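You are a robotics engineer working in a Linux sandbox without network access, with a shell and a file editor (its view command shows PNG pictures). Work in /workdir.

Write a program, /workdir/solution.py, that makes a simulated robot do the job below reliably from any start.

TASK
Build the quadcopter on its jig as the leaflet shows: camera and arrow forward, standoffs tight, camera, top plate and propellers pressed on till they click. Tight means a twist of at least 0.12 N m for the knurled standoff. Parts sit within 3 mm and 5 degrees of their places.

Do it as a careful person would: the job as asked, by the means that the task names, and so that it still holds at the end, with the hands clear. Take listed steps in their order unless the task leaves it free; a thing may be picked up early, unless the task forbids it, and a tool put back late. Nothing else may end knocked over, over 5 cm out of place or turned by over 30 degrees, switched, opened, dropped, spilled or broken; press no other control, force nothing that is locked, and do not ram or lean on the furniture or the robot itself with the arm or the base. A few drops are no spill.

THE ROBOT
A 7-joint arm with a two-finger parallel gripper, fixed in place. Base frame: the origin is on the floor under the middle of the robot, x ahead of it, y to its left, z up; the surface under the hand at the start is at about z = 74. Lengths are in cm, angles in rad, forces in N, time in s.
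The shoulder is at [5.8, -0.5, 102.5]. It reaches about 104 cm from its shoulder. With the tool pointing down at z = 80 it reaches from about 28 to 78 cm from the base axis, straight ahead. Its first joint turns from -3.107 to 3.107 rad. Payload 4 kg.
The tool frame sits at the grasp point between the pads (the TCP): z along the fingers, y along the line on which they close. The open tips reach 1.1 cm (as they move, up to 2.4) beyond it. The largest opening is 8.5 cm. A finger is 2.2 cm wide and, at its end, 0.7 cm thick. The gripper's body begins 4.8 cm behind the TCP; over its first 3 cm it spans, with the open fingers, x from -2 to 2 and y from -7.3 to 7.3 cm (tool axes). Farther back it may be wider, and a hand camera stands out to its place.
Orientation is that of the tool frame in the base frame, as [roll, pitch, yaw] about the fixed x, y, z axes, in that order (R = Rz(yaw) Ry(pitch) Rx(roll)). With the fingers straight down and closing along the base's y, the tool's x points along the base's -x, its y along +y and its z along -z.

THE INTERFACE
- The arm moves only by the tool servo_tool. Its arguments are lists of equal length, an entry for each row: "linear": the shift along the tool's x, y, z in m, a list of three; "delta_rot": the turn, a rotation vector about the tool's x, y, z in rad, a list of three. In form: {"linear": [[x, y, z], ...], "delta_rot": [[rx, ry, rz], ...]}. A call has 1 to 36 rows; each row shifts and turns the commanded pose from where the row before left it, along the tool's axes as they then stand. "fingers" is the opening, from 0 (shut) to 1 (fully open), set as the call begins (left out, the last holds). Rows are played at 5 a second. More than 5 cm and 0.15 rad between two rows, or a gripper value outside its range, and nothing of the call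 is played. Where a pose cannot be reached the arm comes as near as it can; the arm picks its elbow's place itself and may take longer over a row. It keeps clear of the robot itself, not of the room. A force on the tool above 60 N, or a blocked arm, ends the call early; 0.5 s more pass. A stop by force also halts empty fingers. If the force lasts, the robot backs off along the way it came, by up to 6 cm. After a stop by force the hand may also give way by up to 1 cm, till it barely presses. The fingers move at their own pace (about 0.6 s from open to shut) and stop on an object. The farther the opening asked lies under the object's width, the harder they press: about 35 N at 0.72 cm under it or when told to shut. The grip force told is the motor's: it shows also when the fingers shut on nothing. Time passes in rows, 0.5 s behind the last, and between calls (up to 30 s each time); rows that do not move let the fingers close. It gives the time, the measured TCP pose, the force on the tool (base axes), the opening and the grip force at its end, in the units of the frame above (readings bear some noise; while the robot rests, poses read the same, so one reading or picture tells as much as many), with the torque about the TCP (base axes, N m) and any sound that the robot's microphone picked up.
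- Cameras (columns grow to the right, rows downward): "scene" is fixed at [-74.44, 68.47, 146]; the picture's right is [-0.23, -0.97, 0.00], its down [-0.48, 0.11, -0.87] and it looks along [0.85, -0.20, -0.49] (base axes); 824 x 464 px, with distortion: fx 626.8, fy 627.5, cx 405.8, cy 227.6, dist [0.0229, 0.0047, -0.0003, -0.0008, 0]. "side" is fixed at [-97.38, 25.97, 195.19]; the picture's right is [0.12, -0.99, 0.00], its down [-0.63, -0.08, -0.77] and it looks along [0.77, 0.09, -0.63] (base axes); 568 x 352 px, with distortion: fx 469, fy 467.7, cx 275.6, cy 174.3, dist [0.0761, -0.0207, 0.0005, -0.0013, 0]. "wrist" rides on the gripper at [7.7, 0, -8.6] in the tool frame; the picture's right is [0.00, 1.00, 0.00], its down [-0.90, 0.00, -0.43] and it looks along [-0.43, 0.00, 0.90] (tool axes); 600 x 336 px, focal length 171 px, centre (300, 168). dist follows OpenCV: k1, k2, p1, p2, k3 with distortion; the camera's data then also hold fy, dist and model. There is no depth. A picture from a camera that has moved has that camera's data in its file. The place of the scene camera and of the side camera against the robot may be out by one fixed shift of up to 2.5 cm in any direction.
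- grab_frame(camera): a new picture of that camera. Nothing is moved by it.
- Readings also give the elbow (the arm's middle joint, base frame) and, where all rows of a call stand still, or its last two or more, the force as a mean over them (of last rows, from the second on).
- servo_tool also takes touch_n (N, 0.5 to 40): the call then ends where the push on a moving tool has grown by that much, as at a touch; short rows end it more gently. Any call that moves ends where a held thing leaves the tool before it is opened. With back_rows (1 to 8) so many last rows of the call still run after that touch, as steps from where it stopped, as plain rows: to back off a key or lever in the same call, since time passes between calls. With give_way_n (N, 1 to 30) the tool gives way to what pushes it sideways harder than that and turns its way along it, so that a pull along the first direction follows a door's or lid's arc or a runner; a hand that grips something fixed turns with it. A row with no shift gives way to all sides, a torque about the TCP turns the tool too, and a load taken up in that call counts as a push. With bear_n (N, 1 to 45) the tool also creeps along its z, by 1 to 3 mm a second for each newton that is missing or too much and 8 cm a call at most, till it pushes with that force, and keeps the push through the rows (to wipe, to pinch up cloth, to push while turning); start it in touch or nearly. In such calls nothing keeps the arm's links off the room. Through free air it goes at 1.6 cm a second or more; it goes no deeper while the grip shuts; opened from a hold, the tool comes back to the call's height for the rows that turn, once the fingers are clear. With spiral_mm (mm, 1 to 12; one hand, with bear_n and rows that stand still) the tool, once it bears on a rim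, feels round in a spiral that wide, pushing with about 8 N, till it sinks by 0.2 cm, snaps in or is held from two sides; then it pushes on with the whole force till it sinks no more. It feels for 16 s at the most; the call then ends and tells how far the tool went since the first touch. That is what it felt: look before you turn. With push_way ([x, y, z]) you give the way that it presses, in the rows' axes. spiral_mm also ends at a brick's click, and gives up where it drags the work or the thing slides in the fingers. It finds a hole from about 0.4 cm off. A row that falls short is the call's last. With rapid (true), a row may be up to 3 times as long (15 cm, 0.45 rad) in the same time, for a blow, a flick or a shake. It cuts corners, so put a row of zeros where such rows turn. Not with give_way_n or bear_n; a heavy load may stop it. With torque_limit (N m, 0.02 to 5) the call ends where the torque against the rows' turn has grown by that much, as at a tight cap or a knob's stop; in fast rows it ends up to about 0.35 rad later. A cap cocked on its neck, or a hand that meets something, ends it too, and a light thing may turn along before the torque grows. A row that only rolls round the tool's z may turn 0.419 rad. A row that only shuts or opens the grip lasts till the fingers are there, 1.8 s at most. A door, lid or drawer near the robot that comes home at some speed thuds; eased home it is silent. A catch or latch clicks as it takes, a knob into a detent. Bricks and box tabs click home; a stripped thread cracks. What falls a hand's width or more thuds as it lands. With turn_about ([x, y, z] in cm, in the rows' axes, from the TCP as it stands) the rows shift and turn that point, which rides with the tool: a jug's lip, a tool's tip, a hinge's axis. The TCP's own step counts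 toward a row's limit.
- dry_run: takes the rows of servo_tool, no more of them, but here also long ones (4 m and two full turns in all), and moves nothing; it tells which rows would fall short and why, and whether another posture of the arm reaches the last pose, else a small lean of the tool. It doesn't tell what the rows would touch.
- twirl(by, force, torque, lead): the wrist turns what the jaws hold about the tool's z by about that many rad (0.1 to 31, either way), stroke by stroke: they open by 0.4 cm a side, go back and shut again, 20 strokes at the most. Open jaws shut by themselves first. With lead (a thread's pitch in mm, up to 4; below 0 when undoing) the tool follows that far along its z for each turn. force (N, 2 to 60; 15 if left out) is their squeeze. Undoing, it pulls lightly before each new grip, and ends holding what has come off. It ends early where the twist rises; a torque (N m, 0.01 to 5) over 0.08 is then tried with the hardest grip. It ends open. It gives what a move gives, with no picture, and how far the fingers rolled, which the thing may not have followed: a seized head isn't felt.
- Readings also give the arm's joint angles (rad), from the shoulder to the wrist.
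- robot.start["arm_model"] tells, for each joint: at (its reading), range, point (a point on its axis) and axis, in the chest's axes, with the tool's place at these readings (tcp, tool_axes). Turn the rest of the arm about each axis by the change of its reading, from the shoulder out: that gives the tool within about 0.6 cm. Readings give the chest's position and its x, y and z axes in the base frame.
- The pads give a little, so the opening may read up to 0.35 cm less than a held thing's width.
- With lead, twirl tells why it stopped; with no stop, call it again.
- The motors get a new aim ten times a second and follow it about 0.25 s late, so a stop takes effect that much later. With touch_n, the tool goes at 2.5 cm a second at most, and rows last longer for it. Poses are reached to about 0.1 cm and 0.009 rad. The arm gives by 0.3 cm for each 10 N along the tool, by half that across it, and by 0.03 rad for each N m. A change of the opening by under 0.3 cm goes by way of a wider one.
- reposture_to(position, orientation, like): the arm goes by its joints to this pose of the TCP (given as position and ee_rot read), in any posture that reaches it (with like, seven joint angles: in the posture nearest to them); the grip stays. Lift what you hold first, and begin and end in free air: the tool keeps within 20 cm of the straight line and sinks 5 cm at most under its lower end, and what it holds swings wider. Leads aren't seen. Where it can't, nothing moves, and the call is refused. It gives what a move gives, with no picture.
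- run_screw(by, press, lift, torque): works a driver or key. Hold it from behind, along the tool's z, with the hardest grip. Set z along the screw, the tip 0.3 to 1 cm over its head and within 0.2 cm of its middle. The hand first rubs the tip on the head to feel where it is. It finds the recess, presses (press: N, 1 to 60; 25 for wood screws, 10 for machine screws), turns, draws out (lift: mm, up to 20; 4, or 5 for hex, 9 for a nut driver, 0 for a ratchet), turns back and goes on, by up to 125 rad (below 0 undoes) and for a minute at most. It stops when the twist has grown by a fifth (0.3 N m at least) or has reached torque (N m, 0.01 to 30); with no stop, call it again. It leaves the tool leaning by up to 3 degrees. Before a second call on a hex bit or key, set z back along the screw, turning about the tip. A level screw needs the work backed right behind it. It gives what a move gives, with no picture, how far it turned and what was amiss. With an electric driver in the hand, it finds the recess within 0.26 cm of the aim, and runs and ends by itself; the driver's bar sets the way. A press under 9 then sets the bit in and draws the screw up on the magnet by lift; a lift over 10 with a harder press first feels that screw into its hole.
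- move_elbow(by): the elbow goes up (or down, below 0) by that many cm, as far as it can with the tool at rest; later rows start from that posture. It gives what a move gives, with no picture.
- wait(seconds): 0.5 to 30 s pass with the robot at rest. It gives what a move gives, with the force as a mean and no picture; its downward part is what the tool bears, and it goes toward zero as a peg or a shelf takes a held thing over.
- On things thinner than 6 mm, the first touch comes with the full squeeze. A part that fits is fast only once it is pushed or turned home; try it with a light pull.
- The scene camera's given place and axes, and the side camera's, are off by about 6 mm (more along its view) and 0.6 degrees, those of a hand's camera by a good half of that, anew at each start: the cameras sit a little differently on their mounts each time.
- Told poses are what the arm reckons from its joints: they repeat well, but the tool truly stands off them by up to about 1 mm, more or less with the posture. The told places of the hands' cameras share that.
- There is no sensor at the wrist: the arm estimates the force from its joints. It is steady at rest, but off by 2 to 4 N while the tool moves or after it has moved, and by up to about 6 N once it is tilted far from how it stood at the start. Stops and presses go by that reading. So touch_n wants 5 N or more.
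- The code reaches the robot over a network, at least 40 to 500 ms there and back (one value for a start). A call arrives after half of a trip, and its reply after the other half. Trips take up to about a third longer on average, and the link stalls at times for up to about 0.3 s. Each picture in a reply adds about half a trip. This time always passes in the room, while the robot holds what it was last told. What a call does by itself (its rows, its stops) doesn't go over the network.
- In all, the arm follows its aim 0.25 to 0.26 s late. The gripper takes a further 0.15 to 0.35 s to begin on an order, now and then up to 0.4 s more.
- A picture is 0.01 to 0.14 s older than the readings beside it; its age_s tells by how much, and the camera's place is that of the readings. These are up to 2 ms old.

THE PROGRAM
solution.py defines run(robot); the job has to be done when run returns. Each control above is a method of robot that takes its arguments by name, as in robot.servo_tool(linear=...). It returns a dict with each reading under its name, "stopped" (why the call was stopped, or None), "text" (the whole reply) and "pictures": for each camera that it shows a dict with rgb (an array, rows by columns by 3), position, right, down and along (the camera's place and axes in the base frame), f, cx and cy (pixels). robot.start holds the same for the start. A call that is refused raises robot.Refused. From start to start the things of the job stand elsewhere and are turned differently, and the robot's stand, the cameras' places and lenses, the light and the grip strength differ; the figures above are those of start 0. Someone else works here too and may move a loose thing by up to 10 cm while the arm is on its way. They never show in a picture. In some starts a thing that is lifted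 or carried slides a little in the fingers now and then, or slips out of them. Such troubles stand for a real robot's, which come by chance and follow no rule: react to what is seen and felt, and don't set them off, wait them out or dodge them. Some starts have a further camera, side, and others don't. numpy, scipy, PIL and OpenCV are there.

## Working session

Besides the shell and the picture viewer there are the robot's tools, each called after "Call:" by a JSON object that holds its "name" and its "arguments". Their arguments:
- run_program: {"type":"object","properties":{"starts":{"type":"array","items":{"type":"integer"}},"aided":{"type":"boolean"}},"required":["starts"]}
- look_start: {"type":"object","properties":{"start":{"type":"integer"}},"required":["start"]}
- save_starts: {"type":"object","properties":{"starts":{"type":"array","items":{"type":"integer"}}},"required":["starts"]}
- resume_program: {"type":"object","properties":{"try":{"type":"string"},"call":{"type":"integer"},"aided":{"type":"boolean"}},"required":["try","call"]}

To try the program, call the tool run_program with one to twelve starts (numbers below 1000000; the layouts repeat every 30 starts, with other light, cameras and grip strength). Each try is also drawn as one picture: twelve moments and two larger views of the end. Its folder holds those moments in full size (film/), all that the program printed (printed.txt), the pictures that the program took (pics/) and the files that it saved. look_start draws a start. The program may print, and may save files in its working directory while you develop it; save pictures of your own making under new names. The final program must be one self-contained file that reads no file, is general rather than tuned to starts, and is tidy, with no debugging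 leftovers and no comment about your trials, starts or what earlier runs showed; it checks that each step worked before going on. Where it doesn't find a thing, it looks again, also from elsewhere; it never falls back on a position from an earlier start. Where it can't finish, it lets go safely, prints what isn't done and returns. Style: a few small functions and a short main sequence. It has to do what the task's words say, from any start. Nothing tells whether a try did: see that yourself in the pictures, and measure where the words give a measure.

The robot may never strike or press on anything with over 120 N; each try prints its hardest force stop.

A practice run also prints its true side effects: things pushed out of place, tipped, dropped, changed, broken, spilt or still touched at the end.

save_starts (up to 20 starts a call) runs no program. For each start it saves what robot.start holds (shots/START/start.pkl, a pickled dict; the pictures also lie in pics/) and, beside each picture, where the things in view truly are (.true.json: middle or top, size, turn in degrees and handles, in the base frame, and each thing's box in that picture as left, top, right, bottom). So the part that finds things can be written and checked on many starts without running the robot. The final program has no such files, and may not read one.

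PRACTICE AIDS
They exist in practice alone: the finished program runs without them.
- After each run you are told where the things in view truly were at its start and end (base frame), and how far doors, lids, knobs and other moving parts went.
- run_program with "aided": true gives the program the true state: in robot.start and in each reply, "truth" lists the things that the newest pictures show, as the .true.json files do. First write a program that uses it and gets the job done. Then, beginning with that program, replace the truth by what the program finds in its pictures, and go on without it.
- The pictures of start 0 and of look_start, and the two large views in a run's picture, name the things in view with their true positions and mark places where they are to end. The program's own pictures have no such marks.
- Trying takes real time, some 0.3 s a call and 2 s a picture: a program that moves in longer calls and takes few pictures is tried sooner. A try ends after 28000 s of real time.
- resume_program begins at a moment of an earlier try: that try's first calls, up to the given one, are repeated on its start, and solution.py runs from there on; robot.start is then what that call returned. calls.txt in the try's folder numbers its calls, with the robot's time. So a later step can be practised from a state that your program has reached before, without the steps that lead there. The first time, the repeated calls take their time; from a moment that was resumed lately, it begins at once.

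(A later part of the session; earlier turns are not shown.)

```bash
cd /workdir/dev; cat s1_shapes.py s2_parts.py
```

```text
import re
from collections import Counter, namedtuple
from contextlib import suppress
from functools import cached_property, lru_cache
from itertools import product, takewhile

import numpy as np
import cv2
from scipy.spatial import ConvexHull, KDTree
from scipy.spatial.transform import Rotation

# Lengths are in cm, angles in rad, poses are 4 x 4 matrices.

X, Y, Z = np.eye(3)
QUARTERS = np.pi / 2 * np.arange(4)
DIAGONALS = QUARTERS + np.pi / 4


# ---------------------------------------------------------------- poses

def pose(at=(0, 0, 0), turn=(0, 0, 0)):
    T = np.eye(4)
    T[:3, :3], T[:3, 3] = Rotation.from_rotvec(np.array(turn, float)).as_matrix(), at
    return T


def yawed(angle):
    return pose(turn=angle * Z)


def inv(T):
    return np.linalg.inv(T)


def place(T, points):
    return np.asarray(points) @ T[:3, :3].T + T[:3, 3]


def shifted(T, by):
    T = T.copy()
    T[..., :3, 3] += by
    return T


def about(point, turns):
    return [pose(point, turn) @ pose(-point) for turn in turns]


def turn_of(T):
    return Rotation.from_matrix(T[:3, :3]).as_rotvec()


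def unit(v):
    return v / np.maximum(np.linalg.norm(v, axis=-1, keepdims=True), 1e-9)


def norm(v):
    return np.linalg.norm(v, axis=-1)


def wrap(angle):
    return (angle + np.pi) % (2 * np.pi) - np.pi


def polar(radius, angle, z=0.0):
    return np.array([radius * np.cos(angle), radius * np.sin(angle), z])


def ramp(value, low, high):
    return np.clip((value - low) / (high - low), 0, 1)


def tilt_of(T):
    return np.arccos(np.clip(T[2, 2], -1, 1))


def swing(a, b):
    """The shortest turn that takes direction a to direction b."""
    axis = np.cross(a, b)
    return unit(axis) * np.arctan2(norm(axis), a @ b)


# ---------------------------------------------------------------- shapes

PAINTS = RED, BLUE, GREEN, ORANGE, DARK, GOLD, BEIGE, WHITE, GREY, PAPER, MIXED = range(11)
VIVID, BRIGHT = PAINTS[:BEIGE], [RED, BLUE, GREEN, ORANGE, GOLD]


def box(x, y, z, paint):
    return np.array([[a, b, c] for a in x for b in y for c in z], float), paint


def disc(radius, z, paint, at=(0, 0), top=None, sides=24):
    angles = np.arange(sides) * 2 * np.pi / sides
    return np.array([polar(r, a, h) + [*at, 0] for r, h in zip((radius, top or radius), z) for a in angles]), paint


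def lobe(reach, radius, z, paint):
    tip = [polar(radius, a) + reach * X for a in np.linspace(-np.pi / 2, np.pi / 2, 13)]
    return np.array([p + h * Z for p in tip + [radius * Y, -radius * Y] for h in z]), paint


def moved(T, *pieces):
    return [(place(T, corners), paint) for corners, paint in pieces]


def around(angles, *pieces):
    return [piece for angle in angles for piece in moved(yawed(angle), *pieces)]


def thinned(points, cell):
    return points[np.unique((points / cell).round(), axis=0, return_index=True)[1]]


class Shape:
    """A body of convex painted pieces, with points along its edges and over its skin."""

    def __init__(self, pieces, pitch=0.2):
        self.pieces, self.pitch, self.solids, edges, skin = pieces, pitch, [], [], []
        for number, (corners, paint) in enumerate(pieces):
            hull = ConvexHull(corners)
            planes = hull.equations[np.unique(hull.equations.round(4), axis=0, return_index=True)[1]]
            middle = (corners.min(0) + corners.max(0)) / 2
            self.solids.append((planes, middle, norm(corners - middle).max(), paint))
            edges += [np.c_[e, np.full((len(e), 2), (paint, number))] for e in self.hull_edges(hull, pitch)]
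            skin += [np.c_[s, np.full((len(s), 2), (paint, number))] for s in self.hull_skin(hull, pitch)]
        self.middles = np.array([solid[1] for solid in self.solids])
        self.radii = np.array([solid[2] for solid in self.solids])
        edges, skin = np.vstack(edges), np.vstack(skin)
        edges = edges[~self.buried(edges[:, :3] + 0.02 * unit(edges[:, 6:9] + edges[:, 9:12]))]
        skin = skin[~self.buried(skin[:, :3] + 0.02 * skin[:, 3:6])]
        self.edge, self.along, self.left, self.right = np.split(edges[:, :12], 4, axis=1)
        self.edge_paint, self.edge_piece = edges[:, 12:].astype(int).T
        self.skin, self.facing, self.skin_paint = skin[:, :3], skin[:, 3:6], skin[:, 6].astype(int)
        self.corners = np.vstack([corners for corners, _ in pieces])
        self.middle = (self.corners.min(0) + self.corners.max(0)) / 2
        self.radius = norm(self.corners - self.middle).max()
        self.cloud = thinned(np.vstack([self.edge, self.skin]), 0.3)

    @staticmethod
    def hull_edges(hull, pitch):
        for i, (corners, neighbours) in enumerate(zip(hull.simplices, hull.neighbors)):
            for k, j in enumerate(neighbours):
                left, right = hull.equations[[i, j], :3]
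                if i < j and left @ right < 0.99999:
                    a, b = hull.points[np.delete(corners, k)]
                    n = max(1, round(norm(b - a) / pitch))
                    points = a + np.outer(np.arange(n) + 0.5, b - a) / n
                    yield np.c_[points, np.tile(np.r_[unit(b - a), left, right], (n, 1))]

    @staticmethod
    def hull_skin(hull, pitch):
        chance = np.random.default_rng(0)
        for (a, b, c), plane in zip(hull.points[hull.simplices], hull.equations):
            n = int(norm(np.cross(b - a, c - a)) / 2 / pitch ** 2 + chance.random())
            yield np.c_[chance.dirichlet((1, 1, 1), n) @ [a, b, c], np.tile(plane[:3], (n, 1))]

    def depth(self, points):
        """How far the points are outside the body, at the least (below 0: inside)."""
        least = np.full(len(points), np.inf)
        for planes, middle, radius, _ in self.solids:
            least = np.minimum(least, (points @ planes[:, :3].T + planes[:, 3]).max(1))
        return least

    def buried(self, points):
        return self.depth(points) < 0

    def cast(self, eye, rays):
        """Distance to, and paint of, the first piece on each unit ray (inf and GREY where there is none)."""
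        first, paints = np.full(len(rays), np.inf), np.full(len(rays), GREY)
        to = self.middles - eye
        near = (to ** 2).sum(1)[:, None] - (to @ rays.T) ** 2 < self.radii[:, None] ** 2
        for k in np.flatnonzero(near.any(1)):
            planes, _, _, paint = self.solids[k]
            which = np.flatnonzero(near[k])
            slope = rays[which] @ planes[:, :3].T + 1e-12
            cut = -(planes[:, :3] @ eye + planes[:, 3]) / slope
            enter = np.where(slope < 0, cut, 0).max(1)
            hit = (enter < np.where(slope > 0, cut, np.inf).min(1)) & (enter < first[which])
            first[which[hit]], paints[which[hit]] = enter[hit], paint
        return first, paints


# ---------------------------------------------------------------- the kit
# A part's frame lies in the middle of its underside, x forward. An arm's lies in the middle of the airframe.

def arrow(tail, neck, point, shaft, head, z, paint):
    tip = np.array([[x, y, h] for x, y in ((neck, head), (neck, -head), (point, 0)) for h in z])
    return [box((tail, neck), (-shaft, shaft), z, paint), (tip, paint)]


def plate(radius, lobes, thick):
    return [disc(radius, (0, thick), DARK, sides=36), *around(DIAGONALS, lobe(4.5, lobes, (0, thick), DARK))]


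def pins(angles, reach, radius, z):
    return around(angles, disc(radius, z, MIXED, (reach, 0), sides=6))


def jig_pieces():
    return [disc(3.39, (.6, 2.5), BEIGE, sides=48), *around(DIAGONALS, disc(1.09, (.6, 2.78), BEIGE, (14, 0))),
            *arrow(6.3, 7.8, 9.27, .37, 1.05, (.6, .63), DARK)]


def rack_pieces():
    """The racks that are screwed to the bench round the jig."""
    tray = [box((-13, 12), (-32.4, -20.6), (0, .4), BEIGE),
            *(box((-12, 11), (y - .5, y + .5), (.4, 1.5), BEIGE) for y in (-31.7, -21.7))]
    strip = [box((-8, 10.9), (-40.7, -38.4), (0, .4), BEIGE),
             *(disc(.2, (.4, 1.5), BEIGE, (x, -39.5), sides=6) for x in (-5.75, -.95, 3.85, 8.65))]
    pucks = [box((-8.45, -4.55), (19.7, 38.7), (0, .4), BEIGE), *(disc(1.9, (.4, 1.8), BEIGE, (-6.5, y)) for y in (23, 35.4))]
    blocks = [box((7.6, 9.5), (15.7, 28.7), (0, .4), BEIGE),
              *(box((7.5, 9.6), (y - 1.05, y + 1.05), (.4, 1.2), BEIGE) for y in (18.55, 25.95))]
    rail = [box((17.75, 20.05), (-26.1, 26.1), (0, .4), BEIGE),
            *(disc(r, (.4, h), BEIGE, (18.9, y), sides=8) for y in (-24, -8, 8, 24) for r, h in ((.55, 1.1), (.2, 1.8)))]
    return [box((-11.5, 11.5), (-11.5, 11.5), (0, .6), GREY), *tray, *strip, *pucks, *blocks, *rail]


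def sheet_pieces(height):
    return moved(pose(turn=-np.pi / 6 * Y), box((-.1, 0), (-21, 21), (0, height), PAPER))


def leaflet_pieces():
    """The lower part of the leaflet, which leans back, and the bare bench round its foot."""
    sides = [box((-4, 0), y, (-.1, 0), GREY) for y in ((21, 25), (-25, -21))]
    return [*sheet_pieces(8), box((0, 4), (-25, 25), (-.1, 0), GREY), *sides]


def leaflet_room():
    return [(np.array([[x, y, z] for x, z in ((.8, 0), (-14.8, 28), (-18, 28), (-18, 0)) for y in (-22, 22)]), PAPER)]


def clutter_pieces():
    """The room that the goggles and the tape measure take up, at the back of the bench."""
    return [box((-44, -27), (-59, -40), (0, 7), PAPER), box((-47, -31), (45, 61), (0, 8), PAPER)]


def bottom_pieces():
    return plate(2.9, 1.3, .27) + pins(DIAGONALS, 4.5, .2, (.27, 4.9))


def top_pieces():
    return [*plate(2.61, 1.11, .2), disc(2, (.2, 1.48), WHITE, sides=36)]


def standoff_pieces():
    return [disc(.59, (0, 1.82), GOLD), disc(.8, (1.82, 3.18), GOLD), disc(.28, (-.03, 3.21), MIXED, sides=8)]


def cradle_pieces():
    walls = around([0, np.pi], box((-1, 1), (1, 1.3), (.2, 1.1), GOLD), box((1, 1.3), (-1, 1), (.2, .6), GOLD))
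    return moved(pose(5.6 * X), *walls)


def clamp_pieces():
    nose = box((0, 6.97), (-1.42, 1.42), (0, .2), DARK)
    return [*plate(2.92, 1.31, .2), nose, *cradle_pieces(), *pins(DIAGONALS, 2.157, .14, (.2, 2.2))]


def arm_pieces(paint):
    motor = [disc(1.6, (0, .4), DARK), disc(1.25, (.4, .9), DARK), disc(1.41, (.9, 2.05), paint),
             disc(1.41, (2.05, 2.4), paint, top=1.05), disc(1, (2.4, 2.43), MIXED, sides=12),
             disc(.25, (2.4, 3.2), MIXED, sides=6)]
    return [box((1.37, 13), (-.9, .9), (0, .5), DARK), box((6.5, 12.5), (-.91, .91), (.02, .73), paint),
            *moved(pose(14 * X), *motor)]


def camera_pieces():
    body = [box((-.96, .96), (-.89, .89), (0, 2.04), ORANGE)]
    return body + moved(pose(1.28 * Z, np.pi / 2 * Y), disc(.61, (.96, 2.08), DARK))


def board_pieces(paint, sleeves, rails):
    return [box((-1.85, 1.85), (-1.85, 1.85), (.15, .34), paint),
            *around(QUARTERS, disc(.355, (0, .75), sleeves, (1.52, 1.52), sides=12)),
            *around([0, np.pi], box((-1.05, 1.05), (1.35, 1.85), (.13, .77), rails))]


def controller_pieces():
    capacitor = moved(pose((-2.27, 0, .41), np.pi / 2 * X), disc(.4, (-.78, .78), GOLD, sides=12))
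    return [*board_pieces(BLUE, BLUE, BLUE), *capacitor]


def flight_pieces():
    return [*board_pieces(GREEN, GOLD, WHITE), box((-1.1, 1.1), (-.78, .78), (.34, .77), GREEN),
            *arrow(-1.02, 0, 1.02, .28, .74, (.77, .8), WHITE)]


def propeller_pieces(paint):
    hand = 1 if paint == RED else -1
    ribs = [np.array([[x, side * half, .48 + side * hand * rise + skin] for side in (-1, 1) for skin in (-.04, .04)])
            for x, half, rise in ((.85, .39, .16), (2.7, .79, .25), (4.5, .66, .15), (5.7, .46, .08), (6.35, .13, .02))]
    blade = [(np.vstack(pair), paint) for pair in zip(ribs, ribs[1:])]
    hub = [disc(.9, (0, 1.27), paint), disc(.9, (1.27, 1.75), paint, top=.49), disc(.28, (-.025, 0), DARK, sides=16)]
    return hub + around([0, np.pi], *blade)


def reach_of_tips(width):
    """How far the fingertips stand beyond the TCP at this opening."""
    return np.sqrt(5.75 ** 2 - (width / 2 - 0.56) ** 2) - 3.38


@lru_cache(200)
def hand_shape(width, cameras=True):
    y, z = width / 2, reach_of_tips(width)

    def slab(half, *section):
        return np.array([[x, *corner] for x in (-half, half) for corner in section]), DARK

    finger = [slab(1.1, (y, z), (y + .7, z), (y + .7, z - 3.8), (y, z - 3.8)),
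              slab(.75, (y + .7, z - .7), (y + 1.3, z - 1.3), (y + 1.6, z - 3.8), (y + .7, z - 3.8)),
              slab(1.4, (y + .1, z - 3.8), (y + 1.6, z - 3.8), (y + 3.2, z - 5.4), (6.6, -9.5), (.5, -9.5), (.5, -8))]
    body = [box((-3.1, 3.1), (-2, 2), (-9, -6.9), DARK), disc(4.4, (-31, -9), DARK, sides=12)]
    housings = [box((3, 10), (-1.8, 1.8), (-13, -7.6), DARK), box((3, 8), (-4.8, 4.8), (-18, -14), DARK)]
    return Shape(around([0, np.pi], *finger) + body + housings * cameras, 2.0)


class Kind:
    """A kind of part.
    entry: its height over the seat when it first meets the airframe; stop: the height below which it is on.
    on_studs: it slides down the bottom plate's studs. clicks: it is pressed on. spins: it sits on one round post.
    turns: the turns about z that leave it as it is.
    rests: the ways it can lie. steady: the tilt from which it rights itself. guises: poses that look much like it."""

    def __init__(self, name, pieces, paint, handles, entry, clicks=False, spins=False, turns=(0,), rests=(), steady=0,
                 guises=(), pitch=0.2):
        self.name, self.shape, self.paint, self.handles = name, Shape(pieces, pitch), paint, handles
        self.entry, self.clicks, self.spins, self.steady, self.guises = entry, clicks, spins, steady, guises
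        self.on_studs = entry > 3
        self.stop = entry - 0.6 if self.on_studs else 0.3
        self.turns = np.array([yawed(turn) for turn in turns])
        self.rests = np.array([np.eye(4), *(pose(turn=turn) for turn in rests)])
        self.area = self.shape.facing[:, 2].clip(0).sum() * pitch ** 2
        self.squarish = len(turns) == 1 and norm(self.shape.middle[:2]) < 2

    def rest_of(self, T):
        """The way of lying that is nearest to a pose."""
        return self.rests[(self.rests[:, 2, :3] @ T[2, :3]).argmax()]


# A handle is a pair of lines for the pads. Its frame lies midway between their lower ends, y across, z along them.
Handle = namedtuple("Handle", "frame width height cost")


def handle(at, across, width, height, cost=0, up=Z):
    frame = pose(at)
    frame[:3, :3] = np.c_[np.cross(across, up), across, up]
    return [Handle(frame, width, height, cost)]


def round_handle(at, *measures):
    return [h for angle in np.arange(12) * np.pi / 12 for h in handle(at, polar(1, angle), *measures)]


def pin_handles(reach, z, *measures):
    return [h for angle in QUARTERS for h in handle(polar(reach, angle, z), polar(1, angle + np.pi / 2), *measures)]


def flat_handles(x, z, thick, half):
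    """Across the thickness of a part that lies on its side."""
    return [h for side in (-1, 1) for h in handle((x, -side * half, z), Z, thick, 2 * half, .5, side * Y)]


def board_handles(back):
    corners = [h for side in (-1, 1) for h in handle(.1 * Z, unit(X + side * Y), 5, .65, 1)]
    sides = handle(.1 * Z, Y, 3.7, .67) + [h for x in (-1.3, 0, 1.3) for h in handle((x, 0, .7), Y, 3.72, .67, 0, -Z)]
    return sides + handle(((1.85 - back) / 2, 0, .05), X, 1.85 + back, .5, .8) + corners


def board(name, pieces, paint, back, entry):
    return Kind(name, pieces, paint, board_handles(back), entry, rests=OVER, steady=1.2, guises=TURNED, pitch=.15)


def arm(colour, paint):
    sleeve = [h for x, cost in ((7.8, 0), (9.2, .05), (10.6, .1)) for h in handle((x, 0, .05), Y, 1.82, .68, cost)]
    root = handle((3, 0, .05), Y, 1.8, .45, .8) + handle((5, 0, .05), Y, 1.8, .45, .8)
    belly = [h for x in (7.8, 10.6) for h in handle((x, 0, .68), Y, 1.82, .68, 0, -Z)]
    handles = sleeve + root + belly + round_handle((14, 0, .85), 2.82, 1.2, .5) + flat_handles(9.5, .37, .73, .6)
    rests = [swing(unit(np.array([x, side * y, z])), Z) for x, y, z in ((.054, .99, -.105), (.14, .565, -.81)) for side in (-1, 1)]
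    return Kind(f"{colour} arm", arm_pieces(paint), paint, handles, 4.6, rests=rests, steady=.55,
                guises=[pose(x * X) for x in (-1.2, -.6, .6, 1.2)])


def propeller(colour, paint):
    hub = round_handle(.1 * Z, 1.8, 1.17) + handle(.8 * Z, X, 1.8, .47, .5) + handle(1.2 * Z, Y, 1.8, 1.2, .5, -Z)
    handles = hub + flat_handles(0, .87, 1.75, .5)
    return Kind(f"{colour} propeller", propeller_pieces(paint), paint, handles, .95, clicks=True, spins=True,
                turns=QUARTERS[::2], rests=SIDEWAYS + [2.28 * X, -2.28 * X] + OVER, steady=.35,
                guises=about(.6 * Z, np.outer(np.arange(1, 8) * np.pi / 4, X)), pitch=.15)


SIDEWAYS, OVER = [np.pi / 2 * X, -np.pi / 2 * X], [np.pi * X]
TURNED = [yawed(quarter) for quarter in QUARTERS[1:]]
CUBE = [turn for turn in Rotation.create_group("O").as_rotvec() if norm(turn) > 1]
BOTTOM = Kind("bottom plate", bottom_pieces(), DARK, pin_handles(3.18, 2, 6.76, 2.9), .6, turns=QUARTERS)
CLAMP = Kind("clamp plate", clamp_pieces(), DARK,
             pin_handles(1.4, .7, 3.33, 1.5) + handle((5.6, 0, .3), Y, 2.6, .8, .6)
             + handle(.7 * Z, unit(X + Y), 4.6, 1.5, .4) + handle(.7 * Z, unit(X - Y), 4.6, 1.5, .4), 4.1, guises=TURNED)
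STANDOFF = Kind("standoff", standoff_pieces(), GOLD,
                round_handle(1.9 * Z, 1.6, 1.28) + round_handle(3 * Z, 1.6, 1.15, 1, -Z) + flat_handles(0, 1.59, 3.18, .55)
                + round_handle(1.3 * Z, 1.18, 1.3, 1.5, -Z),
                3.9, spins=True, turns=np.arange(12) * np.pi / 6, rests=[1.46 * X, -1.46 * X] + OVER,
                guises=about(1.59 * Z, OVER), pitch=.12)
CAMERA = Kind("camera", camera_pieces(), ORANGE,
              handle(.7 * Z, Y, 1.78, 1.34) + handle(1.4 * Z, Y, 1.78, 1.4, 0, -Z) + handle((.56, 0, .7), X, 3.04, 1.2, .8),
              .9, clicks=True, rests=SIDEWAYS + [-np.pi / 2 * Y] + OVER, steady=.5, guises=about(1.02 * Z, CUBE), pitch=.12)
CONTROLLER = board("speed controller", controller_pieces(), BLUE, 2.67, 2.4)
FLIGHT = board("flight controller", flight_pieces(), GREEN, 1.85, 1.6)
TOP = Kind("top plate", top_pieces(), DARK, round_handle(.35 * Z, 4, 1.13), .75, clicks=True, turns=QUARTERS)
ARMS = arm("blue", BLUE), arm("red", RED)
PROPELLERS = propeller("blue", BLUE), propeller("red", RED)

# The leaflet's steps: each part and its seat on the jig.
STEPS = [(BOTTOM, pose(2.5 * Z)),
         *((ARMS[k % 2], pose(2.78 * Z, angle * Z)) for k, angle in enumerate(DIAGONALS)),
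         (CLAMP, pose(3.28 * Z)),
         *((STANDOFF, pose(polar(4.5, angle, 3.48))) for angle in DIAGONALS),
         (CAMERA, pose((5.6, 0, 3.6))), (CONTROLLER, pose(3.55 * Z)), (FLIGHT, pose(4.35 * Z)), (TOP, pose(6.72 * Z)),
         *((PROPELLERS[k % 2], pose(polar(14, angle, 5.25), angle * Z)) for k, angle in enumerate(DIAGONALS))]
```

View /workdir/runs/036_start54/film.png

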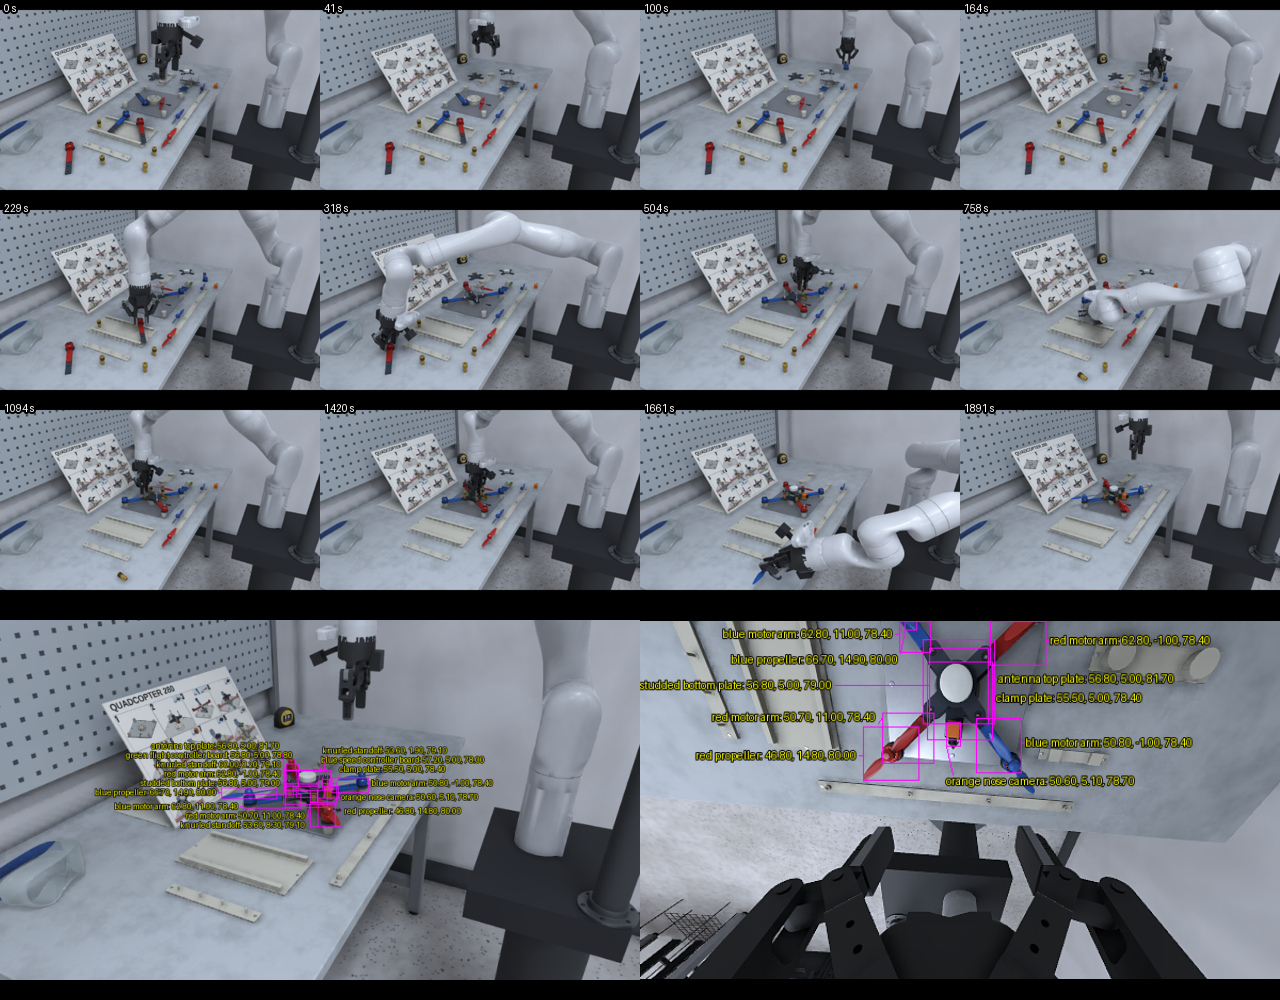

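```bash
cd /workdir/dev; cat s3_sight.py s4_hand.py
```

```text
# ---------------------------------------------------------------- pictures

# Hue, hue tolerance, saturation range and brightness range of each paint; the bench has brightness 1.
LOOKS = np.array([[2, 9, .55, 1, .25, 9], [218, 12, .5, 1, .25, 9], [135, 25, .25, 1, .15, 9], [22, 6, .6, 1, .5, 9],
                  [0, 180, 0, .45, 0, .5], [45, 9, .39, 1, .2, 9], [48, 22, .11, .33, .45, 9], [0, 180, 0, .2, 1.15, 9],
                  [0, 180, 0, .1, .65, 9], [35, 30, .06, .25, .7, 9], [0, 180, 0, 1, 0, 9]], np.float32)
BINS = 72, 30, 30


def to_hsv(colours):
    return cv2.cvtColor(np.float32(colours).reshape(1, -1, 3), cv2.COLOR_RGB2HSV).reshape(colours.shape)


def likeness(hsv, paint):
    """How much the colours look like the paint, from 0 to 1."""
    hue, sat, bright = np.moveaxis(hsv, -1, 0)
    middle, spread, sat_low, sat_high, low, high = np.moveaxis(LOOKS[paint], -1, 0)
    return (ramp(abs((hue - middle + 180) % 360 - 180), spread + 9, spread)
            * ramp(sat, 0.55 * sat_low - 0.01, sat_low) * ramp(sat, sat_high + 0.15, sat_high)
            * ramp(bright, 0.6 * low - 0.01, low) * ramp(bright, 1.45 * high, high))


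def colour_codes(colours):
    """Number each colour by its bin. Code 0 is kept for pixels that tell nothing."""
    hue, sat, bright = np.moveaxis(to_hsv(colours), -1, 0)
    bins = [np.int32(share * n) for share, n in zip((hue / 360, sat, np.sqrt(bright / 2)), BINS)]
    return np.uint16(1 + np.ravel_multi_index(bins, BINS, mode="clip"))


def colour_tables():
    """For each paint and colour code: the likeness, and how much it speaks for or against the paint being there."""
    hue, sat, root = (np.indices(BINS).reshape(3, -1) + 0.5) / np.array(BINS)[:, None]
    like = np.array([likeness(np.c_[360 * hue, sat, 2 * root ** 2], paint) for paint in PAINTS])
    plain = 1 - like[VIVID].max(0)
    gain = like - (1 - like) * (0.25 + 0.75 * plain)
    gain[BRIGHT] = np.maximum(gain[BRIGHT], ramp(2 * root ** 2, 1.3, 1.5) - 1)
    gain[WHITE] = plain * (1.1 + 0.4 * like[WHITE]) - 0.5
    gain[PAPER] = 1 - 2 * plain * (1 - like[PAPER])
    gain[GREY] = 1 - 2 * like[PAPER]
    return (np.float32(np.pad(table, ((0, 0), (1, 0)))) for table in (like, gain))


LIKE, GAIN = colour_tables()


def told_pose(picture):
    axes = np.c_[picture["right"], picture["down"], picture["along"]]
    return pose(picture["position"], Rotation.from_matrix(axes).as_rotvec())


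class Mount:
    """How the hand camera sits. Its told pose is `on_tool` once it is shifted by `shift`; `error` is what remains."""

    def __init__(self, on_tool):
        self.on_tool, self.shift, self.error = on_tool, np.zeros(3), np.eye(4)

    def tie(self, views):
        """Make the camera's told poses agree with the tool's."""
        A = np.vstack([np.c_[view.reading[:3, :3], -np.eye(3)[:, :2]] for view in views])
        b = np.concatenate([(view.told - view.reading)[:3, 3] for view in views])
        at, self.shift[:2] = np.split(np.linalg.lstsq(A, b, rcond=None)[0], [3])
        turns = Rotation.from_matrix([(inv(view.reading) @ view.told)[:3, :3] for view in views])
        self.on_tool = pose(at, turns.mean().as_rotvec())


class View:
    """A picture of the hand camera."""

    def __init__(self, picture, reading, width, mount, bench=None):
        self.rgb, self.told, self.reading, self.mount = np.uint8(picture["rgb"]), told_pose(picture), reading, mount
        self.tool = shifted(self.told, mount.shift) @ inv(mount.on_tool)
        self.hand = hand_shape(round(width, 1), False), self.tool
        self.focal, self.centre = picture["f"], np.array([picture["cx"], picture["cy"]]) - 0.5
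        self.size = np.array(self.rgb.shape[1::-1])
        self.open = self.cover([self.hand], margin=3) == 0
        colours = self.rgb[self.open if bench is None else self.open & (self.cover([bench]) > 0)][::7]
        colours = np.float32(colours if len(colours) > 300 else self.rgb[self.open][::7])
        level = colours.mean(1)
        plain = (level >= np.percentile(level, 30)) & (np.ptp(colours, axis=1) < 0.25 * level)
        self.white = np.median(colours[plain] if plain.any() else colours, axis=0) + 1
        self.codes = colour_codes(self.rgb / self.white) * self.open

    @property
    def camera(self):
        return shifted(self.told, self.mount.shift) @ self.mount.error

    @property
    def eye(self):
        return self.camera[:3, 3]

    def pixels(self, points):
        local = place(inv(self.camera), points)
        return self.centre + self.focal * local[..., :2] / np.maximum(local[..., 2:], 0.3)

    def shows(self, pixels, margin=1):
        return ((pixels >= margin) & (pixels <= self.size - 1 - margin)).all(-1)

    def colours(self, pixels):
        grid = np.float32(pixels).reshape(len(pixels), -1, 2)
        rgb = cv2.remap(self.rgb, grid, None, cv2.INTER_LINEAR, borderMode=cv2.BORDER_REPLICATE)
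        return rgb.reshape(pixels.shape[:-1] + (3,)) / self.white

    def lookup(self, image, points):
        """The image's values where the points appear, 0 outside the picture."""
        pixels = self.pixels(points)
        column, row = np.moveaxis(np.clip(pixels + 0.5, 0, self.size - 1).astype(int), -1, 0)
        return image[row, column] * self.shows(pixels)

    def cover(self, things, margin=0, paints=PAINTS):
        """The pixels that the things' pieces of these paints take up."""
        mask = np.zeros(self.size[::-1], np.uint8)
        for shape, T in things:
            for corners in (corners for corners, paint in shape.pieces if paint in paints):
                rim = np.int32(np.clip(self.pixels(place(T, corners)), -3e4, 3e4).round())
                cv2.fillConvexPoly(mask, cv2.convexHull(rim), 1)
        return cv2.dilate(mask, np.ones((2 * margin + 1,) * 2))

    def disregard(self, things):
        """Leave out what the things explain. Bright colours on their dark pieces belong to something else."""
        bright = LIKE[BRIGHT].max(0)[self.codes] > 0.5
        self.codes[(self.cover(things, 1, [*BRIGHT, PAPER]) > 0) | (self.cover(things, 1) > bright)] = 0

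    def confine(self, things):
        self.codes[self.cover(things) == 0] = 0

    def cast(self, things, points):
        """Distance to and paint of what is seen first toward each point."""
        rays = unit(points - self.eye)
        first, paints = np.full(len(rays), np.inf), np.full(len(rays), GREY)
        for shape, T in things:
            distance, paint = shape.cast(place(inv(T), self.eye), rays @ T[:3, :3])
            paints = np.where(distance < first, paint, paints)
            first = np.minimum(first, distance)
        return first, paints


# ---------------------------------------------------------------- fitting shapes to edges

def outline(shape, T, view, others):
    """The shape's edge points that the view can see, with their outward normals and the paints on both sides."""
    eye = place(inv(T), view.eye)
    sight = unit(shape.edge - eye)
    left, right = (sight * shape.left).sum(1), (sight * shape.right).sum(1)
    crease = (np.maximum(left, right) < -0.25) & ((shape.left * shape.right).sum(1) < 0.5)
    index = np.flatnonzero(((left * right < 0) | crease) & (shape.edge_paint != MIXED))
    points = place(T, shape.edge[index])
    keep = view.shows(view.pixels(points), 3) & (norm(np.cross(shape.along[index], sight[index])) > 0.3)
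    index, points = index[keep], points[keep]
    out = unit(np.cross(shape.along[index], sight[index]))
    out *= np.sign((out * (shape.left + shape.right)[index]).sum(1))[:, None]
    out = out @ T[:3, :3].T
    distance = norm(points - view.eye)
    pixel = (distance / view.focal)[:, None] * out
    probes = np.vstack([points - 0.1 * pixel, points - 1.3 * pixel, points + 1.3 * pixel])
    own, paints = (a.reshape(3, -1) for a in view.cast([(shape, T)], probes))
    wide = np.vstack([points - 2 * pixel, points + 2 * pixel])
    foreign, beyond = (a.reshape(2, -1) for a in view.cast([view.hand, *others], wide))
    inner, outer = shape.edge_paint[index], np.where(own[2] < foreign[1], paints[2], beyond[1])
    keep = (own[0] > distance - 0.15) & (foreign.min(0) > distance - 0.1) & (paints[1] == inner) & (outer != MIXED)
    keep &= (outer != inner) | (crease[index] & np.isin(inner, (BEIGE, WHITE, ORANGE)))
    return index[keep], out[keep], inner[keep], outer[keep]


def find_edges(view, points, out, inner, outer, reach):
    """Search the picture across each edge. Gives pixels, image normals, offsets along them and weights."""
    pixels = view.pixels(points)
    along = unit(view.pixels(points + 0.01 * np.cross(out, unit(points - view.eye))) - pixels)
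    normal = along[:, ::-1] * [1, -1]
    normal *= np.sign(((view.pixels(points + 0.01 * out) - pixels) * normal).sum(1))[:, None]
    steps = np.arange(-reach - 2, reach + 2.1, 0.5)
    line = pixels[:, None] + steps[:, None] * normal[:, None]
    colours = view.colours(line[:, :, None] + np.outer([-0.7, 0, 0.7], [1, 1]) * along[:, None, None]).mean(2)
    like = likeness(to_hsv(colours), inner[:, None])
    slope = norm(colours[:, 2:] - colours[:, :-2])
    before, here, after = slope[:, 2:-4], slope[:, 3:-3], slope[:, 4:-2]
    inside, outside = like[:, 1:-7], like[:, 7:-1]
    step = np.where((inner == outer)[:, None], 0.5 * inside * outside, inside * (1 - 0.85 * outside))
    quality = (here >= before) * (here > after) * here / (here + 0.15) * (0.05 + step)
    best = (quality * np.exp(-0.5 * (steps[4:-4] / reach) ** 2)).argmax(1)
    at = np.arange(len(points)), best
    bend = np.minimum(before[at] - 2 * here[at] + after[at], -1e-6)
    offset = steps[4:-4][best] + np.clip(0.25 * (before[at] - after[at]) / bend, -0.25, 0.25)
    return pixels, normal, offset, quality[at]


class Edges:
    """The edges of one shape, as found in one view."""

    def __init__(self, shape, T, view, others, reach):
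        self.view = view
        self.index, out, inner, outer = outline(shape, T, view, others)
        self.points = shape.edge[self.index]
        self.found = self.normal = np.zeros((0, 2))
        self.quality = np.zeros(0)
        if len(out):
            pixels, self.normal, offset, self.quality = find_edges(view, place(T, self.points), out, inner, outer, reach)
            self.found = pixels + offset[:, None] * self.normal

    def misfit(self, T):
        return ((self.view.pixels(place(T, self.points)) - self.found) * self.normal).sum(1)

    def slopes(self, T, pivot):
        """How the misfit changes with the shape's pose (about the pivot) and with the camera's mount."""
        camera, points = self.view.camera, place(T, self.points)
        local = place(inv(camera), points)
        push = np.c_[self.normal, -(self.normal * local[:, :2]).sum(1) / local[:, 2]] * self.view.focal / local[:, 2:]
        world = push @ camera[:3, :3].T
        return np.c_[world, np.cross(points - pivot, world)], -np.c_[push, np.cross(local, push)]

    def weights(self, misfit, scale):
        return self.quality / (1 + (misfit / scale) ** 2) ** 2


def nudged(T, step, pivot):
    return pose(pivot + step[:3], step[3:]) @ pose(-pivot) @ T


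def gap(T, origin, pivot):
    """The step that takes origin to T, about a pivot given in the shape's own frame."""
    return np.r_[place(T, pivot) - place(origin, pivot), turn_of(T @ inv(origin))]


def fit(shape, T, views, others=(), reaches=(6, 3, 2), slack=(2, 2, 1, .4, .4, .4), prior=None, axes=np.eye(3)):
    """Fit the pose to the views. slack tells how far it may stray from the prior, along and about the axes."""
    prior = T if prior is None else prior
    spring = np.kron(np.eye(2), axes.T) / np.array(slack)[:, None]
    spring = spring.T @ spring
    for reach in reaches:
        found = [Edges(shape, T, view, others, reach) for view in views]
        for scale in (reach, 0.5 * reach, 0.4 * reach):
            pivot = place(T, shape.middle)
            H, g = spring.copy(), spring @ gap(T, prior, shape.middle)
            for edges in found:
                misfit, J = edges.misfit(T), edges.slopes(T, pivot)[0]
                weighted = J.T * edges.weights(misfit, scale)
                H, g = H + weighted @ J, g + weighted @ misfit
            T = nudged(T, -np.linalg.solve(H, g), pivot)
    return T, support(found, T)


def support(found, T):
    """The share of the expected edges that the pictures bear out."""
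    hits = [ramp(e.quality, 0.05, 0.3) * ramp(abs(e.misfit(T)), 1.3, 0.5) for e in found]
    return sum(h.sum() for h in hits) / (sum(map(len, hits)) + 5)


# ---------------------------------------------------------------- the arm

SHOULDER = np.array([6, 0, 102.5])
UPPER_ARM, FOREARM, WRIST = 42.1, 31.4, 30.95
NEAREST, FARTHEST = 25.5, 72.5
LEFTMOST = 1.8  # The robot's mast stands beyond this bearing.
DOWN = pose(turn=np.pi * X)


def bearing(T):
    """The direction in which the arm stretches out for this pose of the tool."""
    wrist = place(T, -WRIST * Z) - SHOULDER
    return np.arctan2(wrist[1], wrist[0])


def lean_and_heading(T):
    lean = swing(Z, -T[:3, 2])
    ahead = pose(turn=-lean) @ T[:, 0]
    return lean, np.arctan2(ahead[1], ahead[0])


def tool_pose(at, heading, lean=(0, 0, 0)):
    return pose(at, lean) @ yawed(heading) @ DOWN


def between(A, B, step=4.5, turn=0.14):
    """Poses from A to B. The hand turns the way that keeps the last joint off its stop."""
    (lean_a, heading_a), (lean_b, heading_b) = lean_and_heading(A), lean_and_heading(B)
    heading_a, heading_b = (bearing(T) + wrap(h - bearing(T)) for T, h in ((A, heading_a), (B, heading_b)))
    if abs(wrap(heading_b - heading_a)) < 0.1 and norm((B - A)[:3, 3]) < 10:
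        heading_b = heading_a + wrap(heading_b - heading_a)
    angle = abs(heading_b - heading_a) + norm(lean_b - lean_a)
    count = int(max(norm((B - A)[:3, 3]) / step, angle / turn)) + 1
    return [tool_pose((A + t * (B - A))[:3, 3], heading_a + t * (heading_b - heading_a), lean_a + t * (lean_b - lean_a))
            for t in np.arange(1, count + 1) / count]


class Hand:
    """The robot. `tool` is the measured pose of the TCP, `aim` the commanded one."""

    def __init__(self, robot):
        self.robot, self.clicked = robot, False
        self.model, self.chest = robot.start["arm_model"], pose(robot.start["chest position"])
        self.read(robot.start)
        self.aim, self.mount = self.tool, Mount(inv(self.tool) @ told_pose(robot.start["pictures"]["wrist"]))

    def read(self, reply):
        self.tool = pose(reply["position"], Rotation.from_euler("xyz", reply["ee_rot"]).as_rotvec())
        self.width, self.force = reply["gripper_width"], np.array(reply["contact_force"])
        self.joints, self.text, self.stopped = np.array(reply["joint angles"]), reply["text"], reply["stopped"]
        self.listen(self.text)
        self.time = reply['time_s']; _TRUTH[:] = reply.get('truth') or _TRUTH; heard(self)  #dev

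    def listen(self, text):
        """A part clicks as it takes, and pops if it comes loose again."""
        for sound in re.findall("snap|click|pop", " ".join(re.findall("heard:.*", text))):
            self.clicked = sound != "pop"

    def rows(self, poses):
        steps = [inv(A) @ B for A, B in zip([self.aim, *poses], poses)]
        return dict(linear=[(S[:3, 3] / 100).tolist() for S in steps], delta_rot=[turn_of(S).tolist() for S in steps])

    def play(self, poses, **options):
        """Move through the poses. Tells whether all of them were played."""
        for first in range(0, len(poses), 36):
            chunk = poses[first:first + 36]
            self.read(self.robot.servo_tool(**self.rows(chunk), **options))
            if self.stopped or "out of reach" in self.text:
                self.aim = self.tool
                return False
            self.aim = chunk[-1]
        return True

    def go(self, *goals, step=4.5, **options):
        poses = [T for A, B in zip([self.aim, *goals], goals) for T in between(A, B, step, 0.145)]
        done = self.play(poses, **options)
        if "touch_n" not in options and norm((self.tool - self.aim)[:3, 3]) > 0.2:
            self.aim = self.tool
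        return done

    def open(self, width, rows=1, rise=0):
        self.play([shifted(self.aim, rise * Z)] * rows, fingers=float(np.clip(width / 8.5, 0, 1)))

    def look(self, bench=None):
        """Take a picture. It is taken in free air, where the tool is at its aim."""
        reply = self.robot.grab_frame(camera="wrist")
        self.listen(reply["text"])
        if 'heard' in reply['text']: note('  ~ heard in picture', reply['text'][-60:])  #dev
        keep(reply, self)  #dev
        if self.twisted: note(' joints', self.joints.round(2))  #dev
        view = View(reply["pictures"]["wrist"], self.tool, self.width, self.mount, bench)
        self.aim = self.tool = view.tool
        return view

    @property
    def twisted(self):
        return abs(self.joints[2]) > 0.7 or abs(self.joints[4]) > 1.3 or abs(self.joints[6]) > 3

    def kinematics(self, joints):
        """The pose of the tool at these joint angles."""
        model, T = self.model, self.chest
        for angle, at, point, axis in zip(joints, model["at"], model["point"], model["axis"]):
            T = T @ about(np.array(point), [(angle - at) * np.array(axis)])[0]
        return T @ pose(model["tcp"], Rotation.from_matrix(np.transpose(model["tool_axes"])).as_rotvec())

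    def reposture(self, joints):
        """Go to these joint angles. Tells whether there was a way."""
        goal = self.kinematics(joints)
        angles = Rotation.from_matrix(goal[:3, :3]).as_euler("xyz")
        try:
            self.read(self.robot.reposture_to(position=goal[:3, 3].tolist(), orientation=angles.tolist(), like=joints.tolist()))
        except self.robot.Refused:
            note('refused', self.joints.round(2), joints.round(2))  #dev
            return False
        self.aim = self.tool
        return True

    def unfold(self, azimuth):
        """Bring the elbow up and the arm into one plane. Where the whole way is refused, a part of it is gone first."""
        home = np.array([np.clip(azimuth, -1.2, 1.2), 0.25, 0, 1.55, 0, 1.34, 0])
        for _ in range(4):
            moved = any(self.reposture(self.joints + share * (home - self.joints)) for share in np.linspace(1, 0.1, 10))
            if not moved or abs(self.joints - home).max() < 0.6:
                break
```

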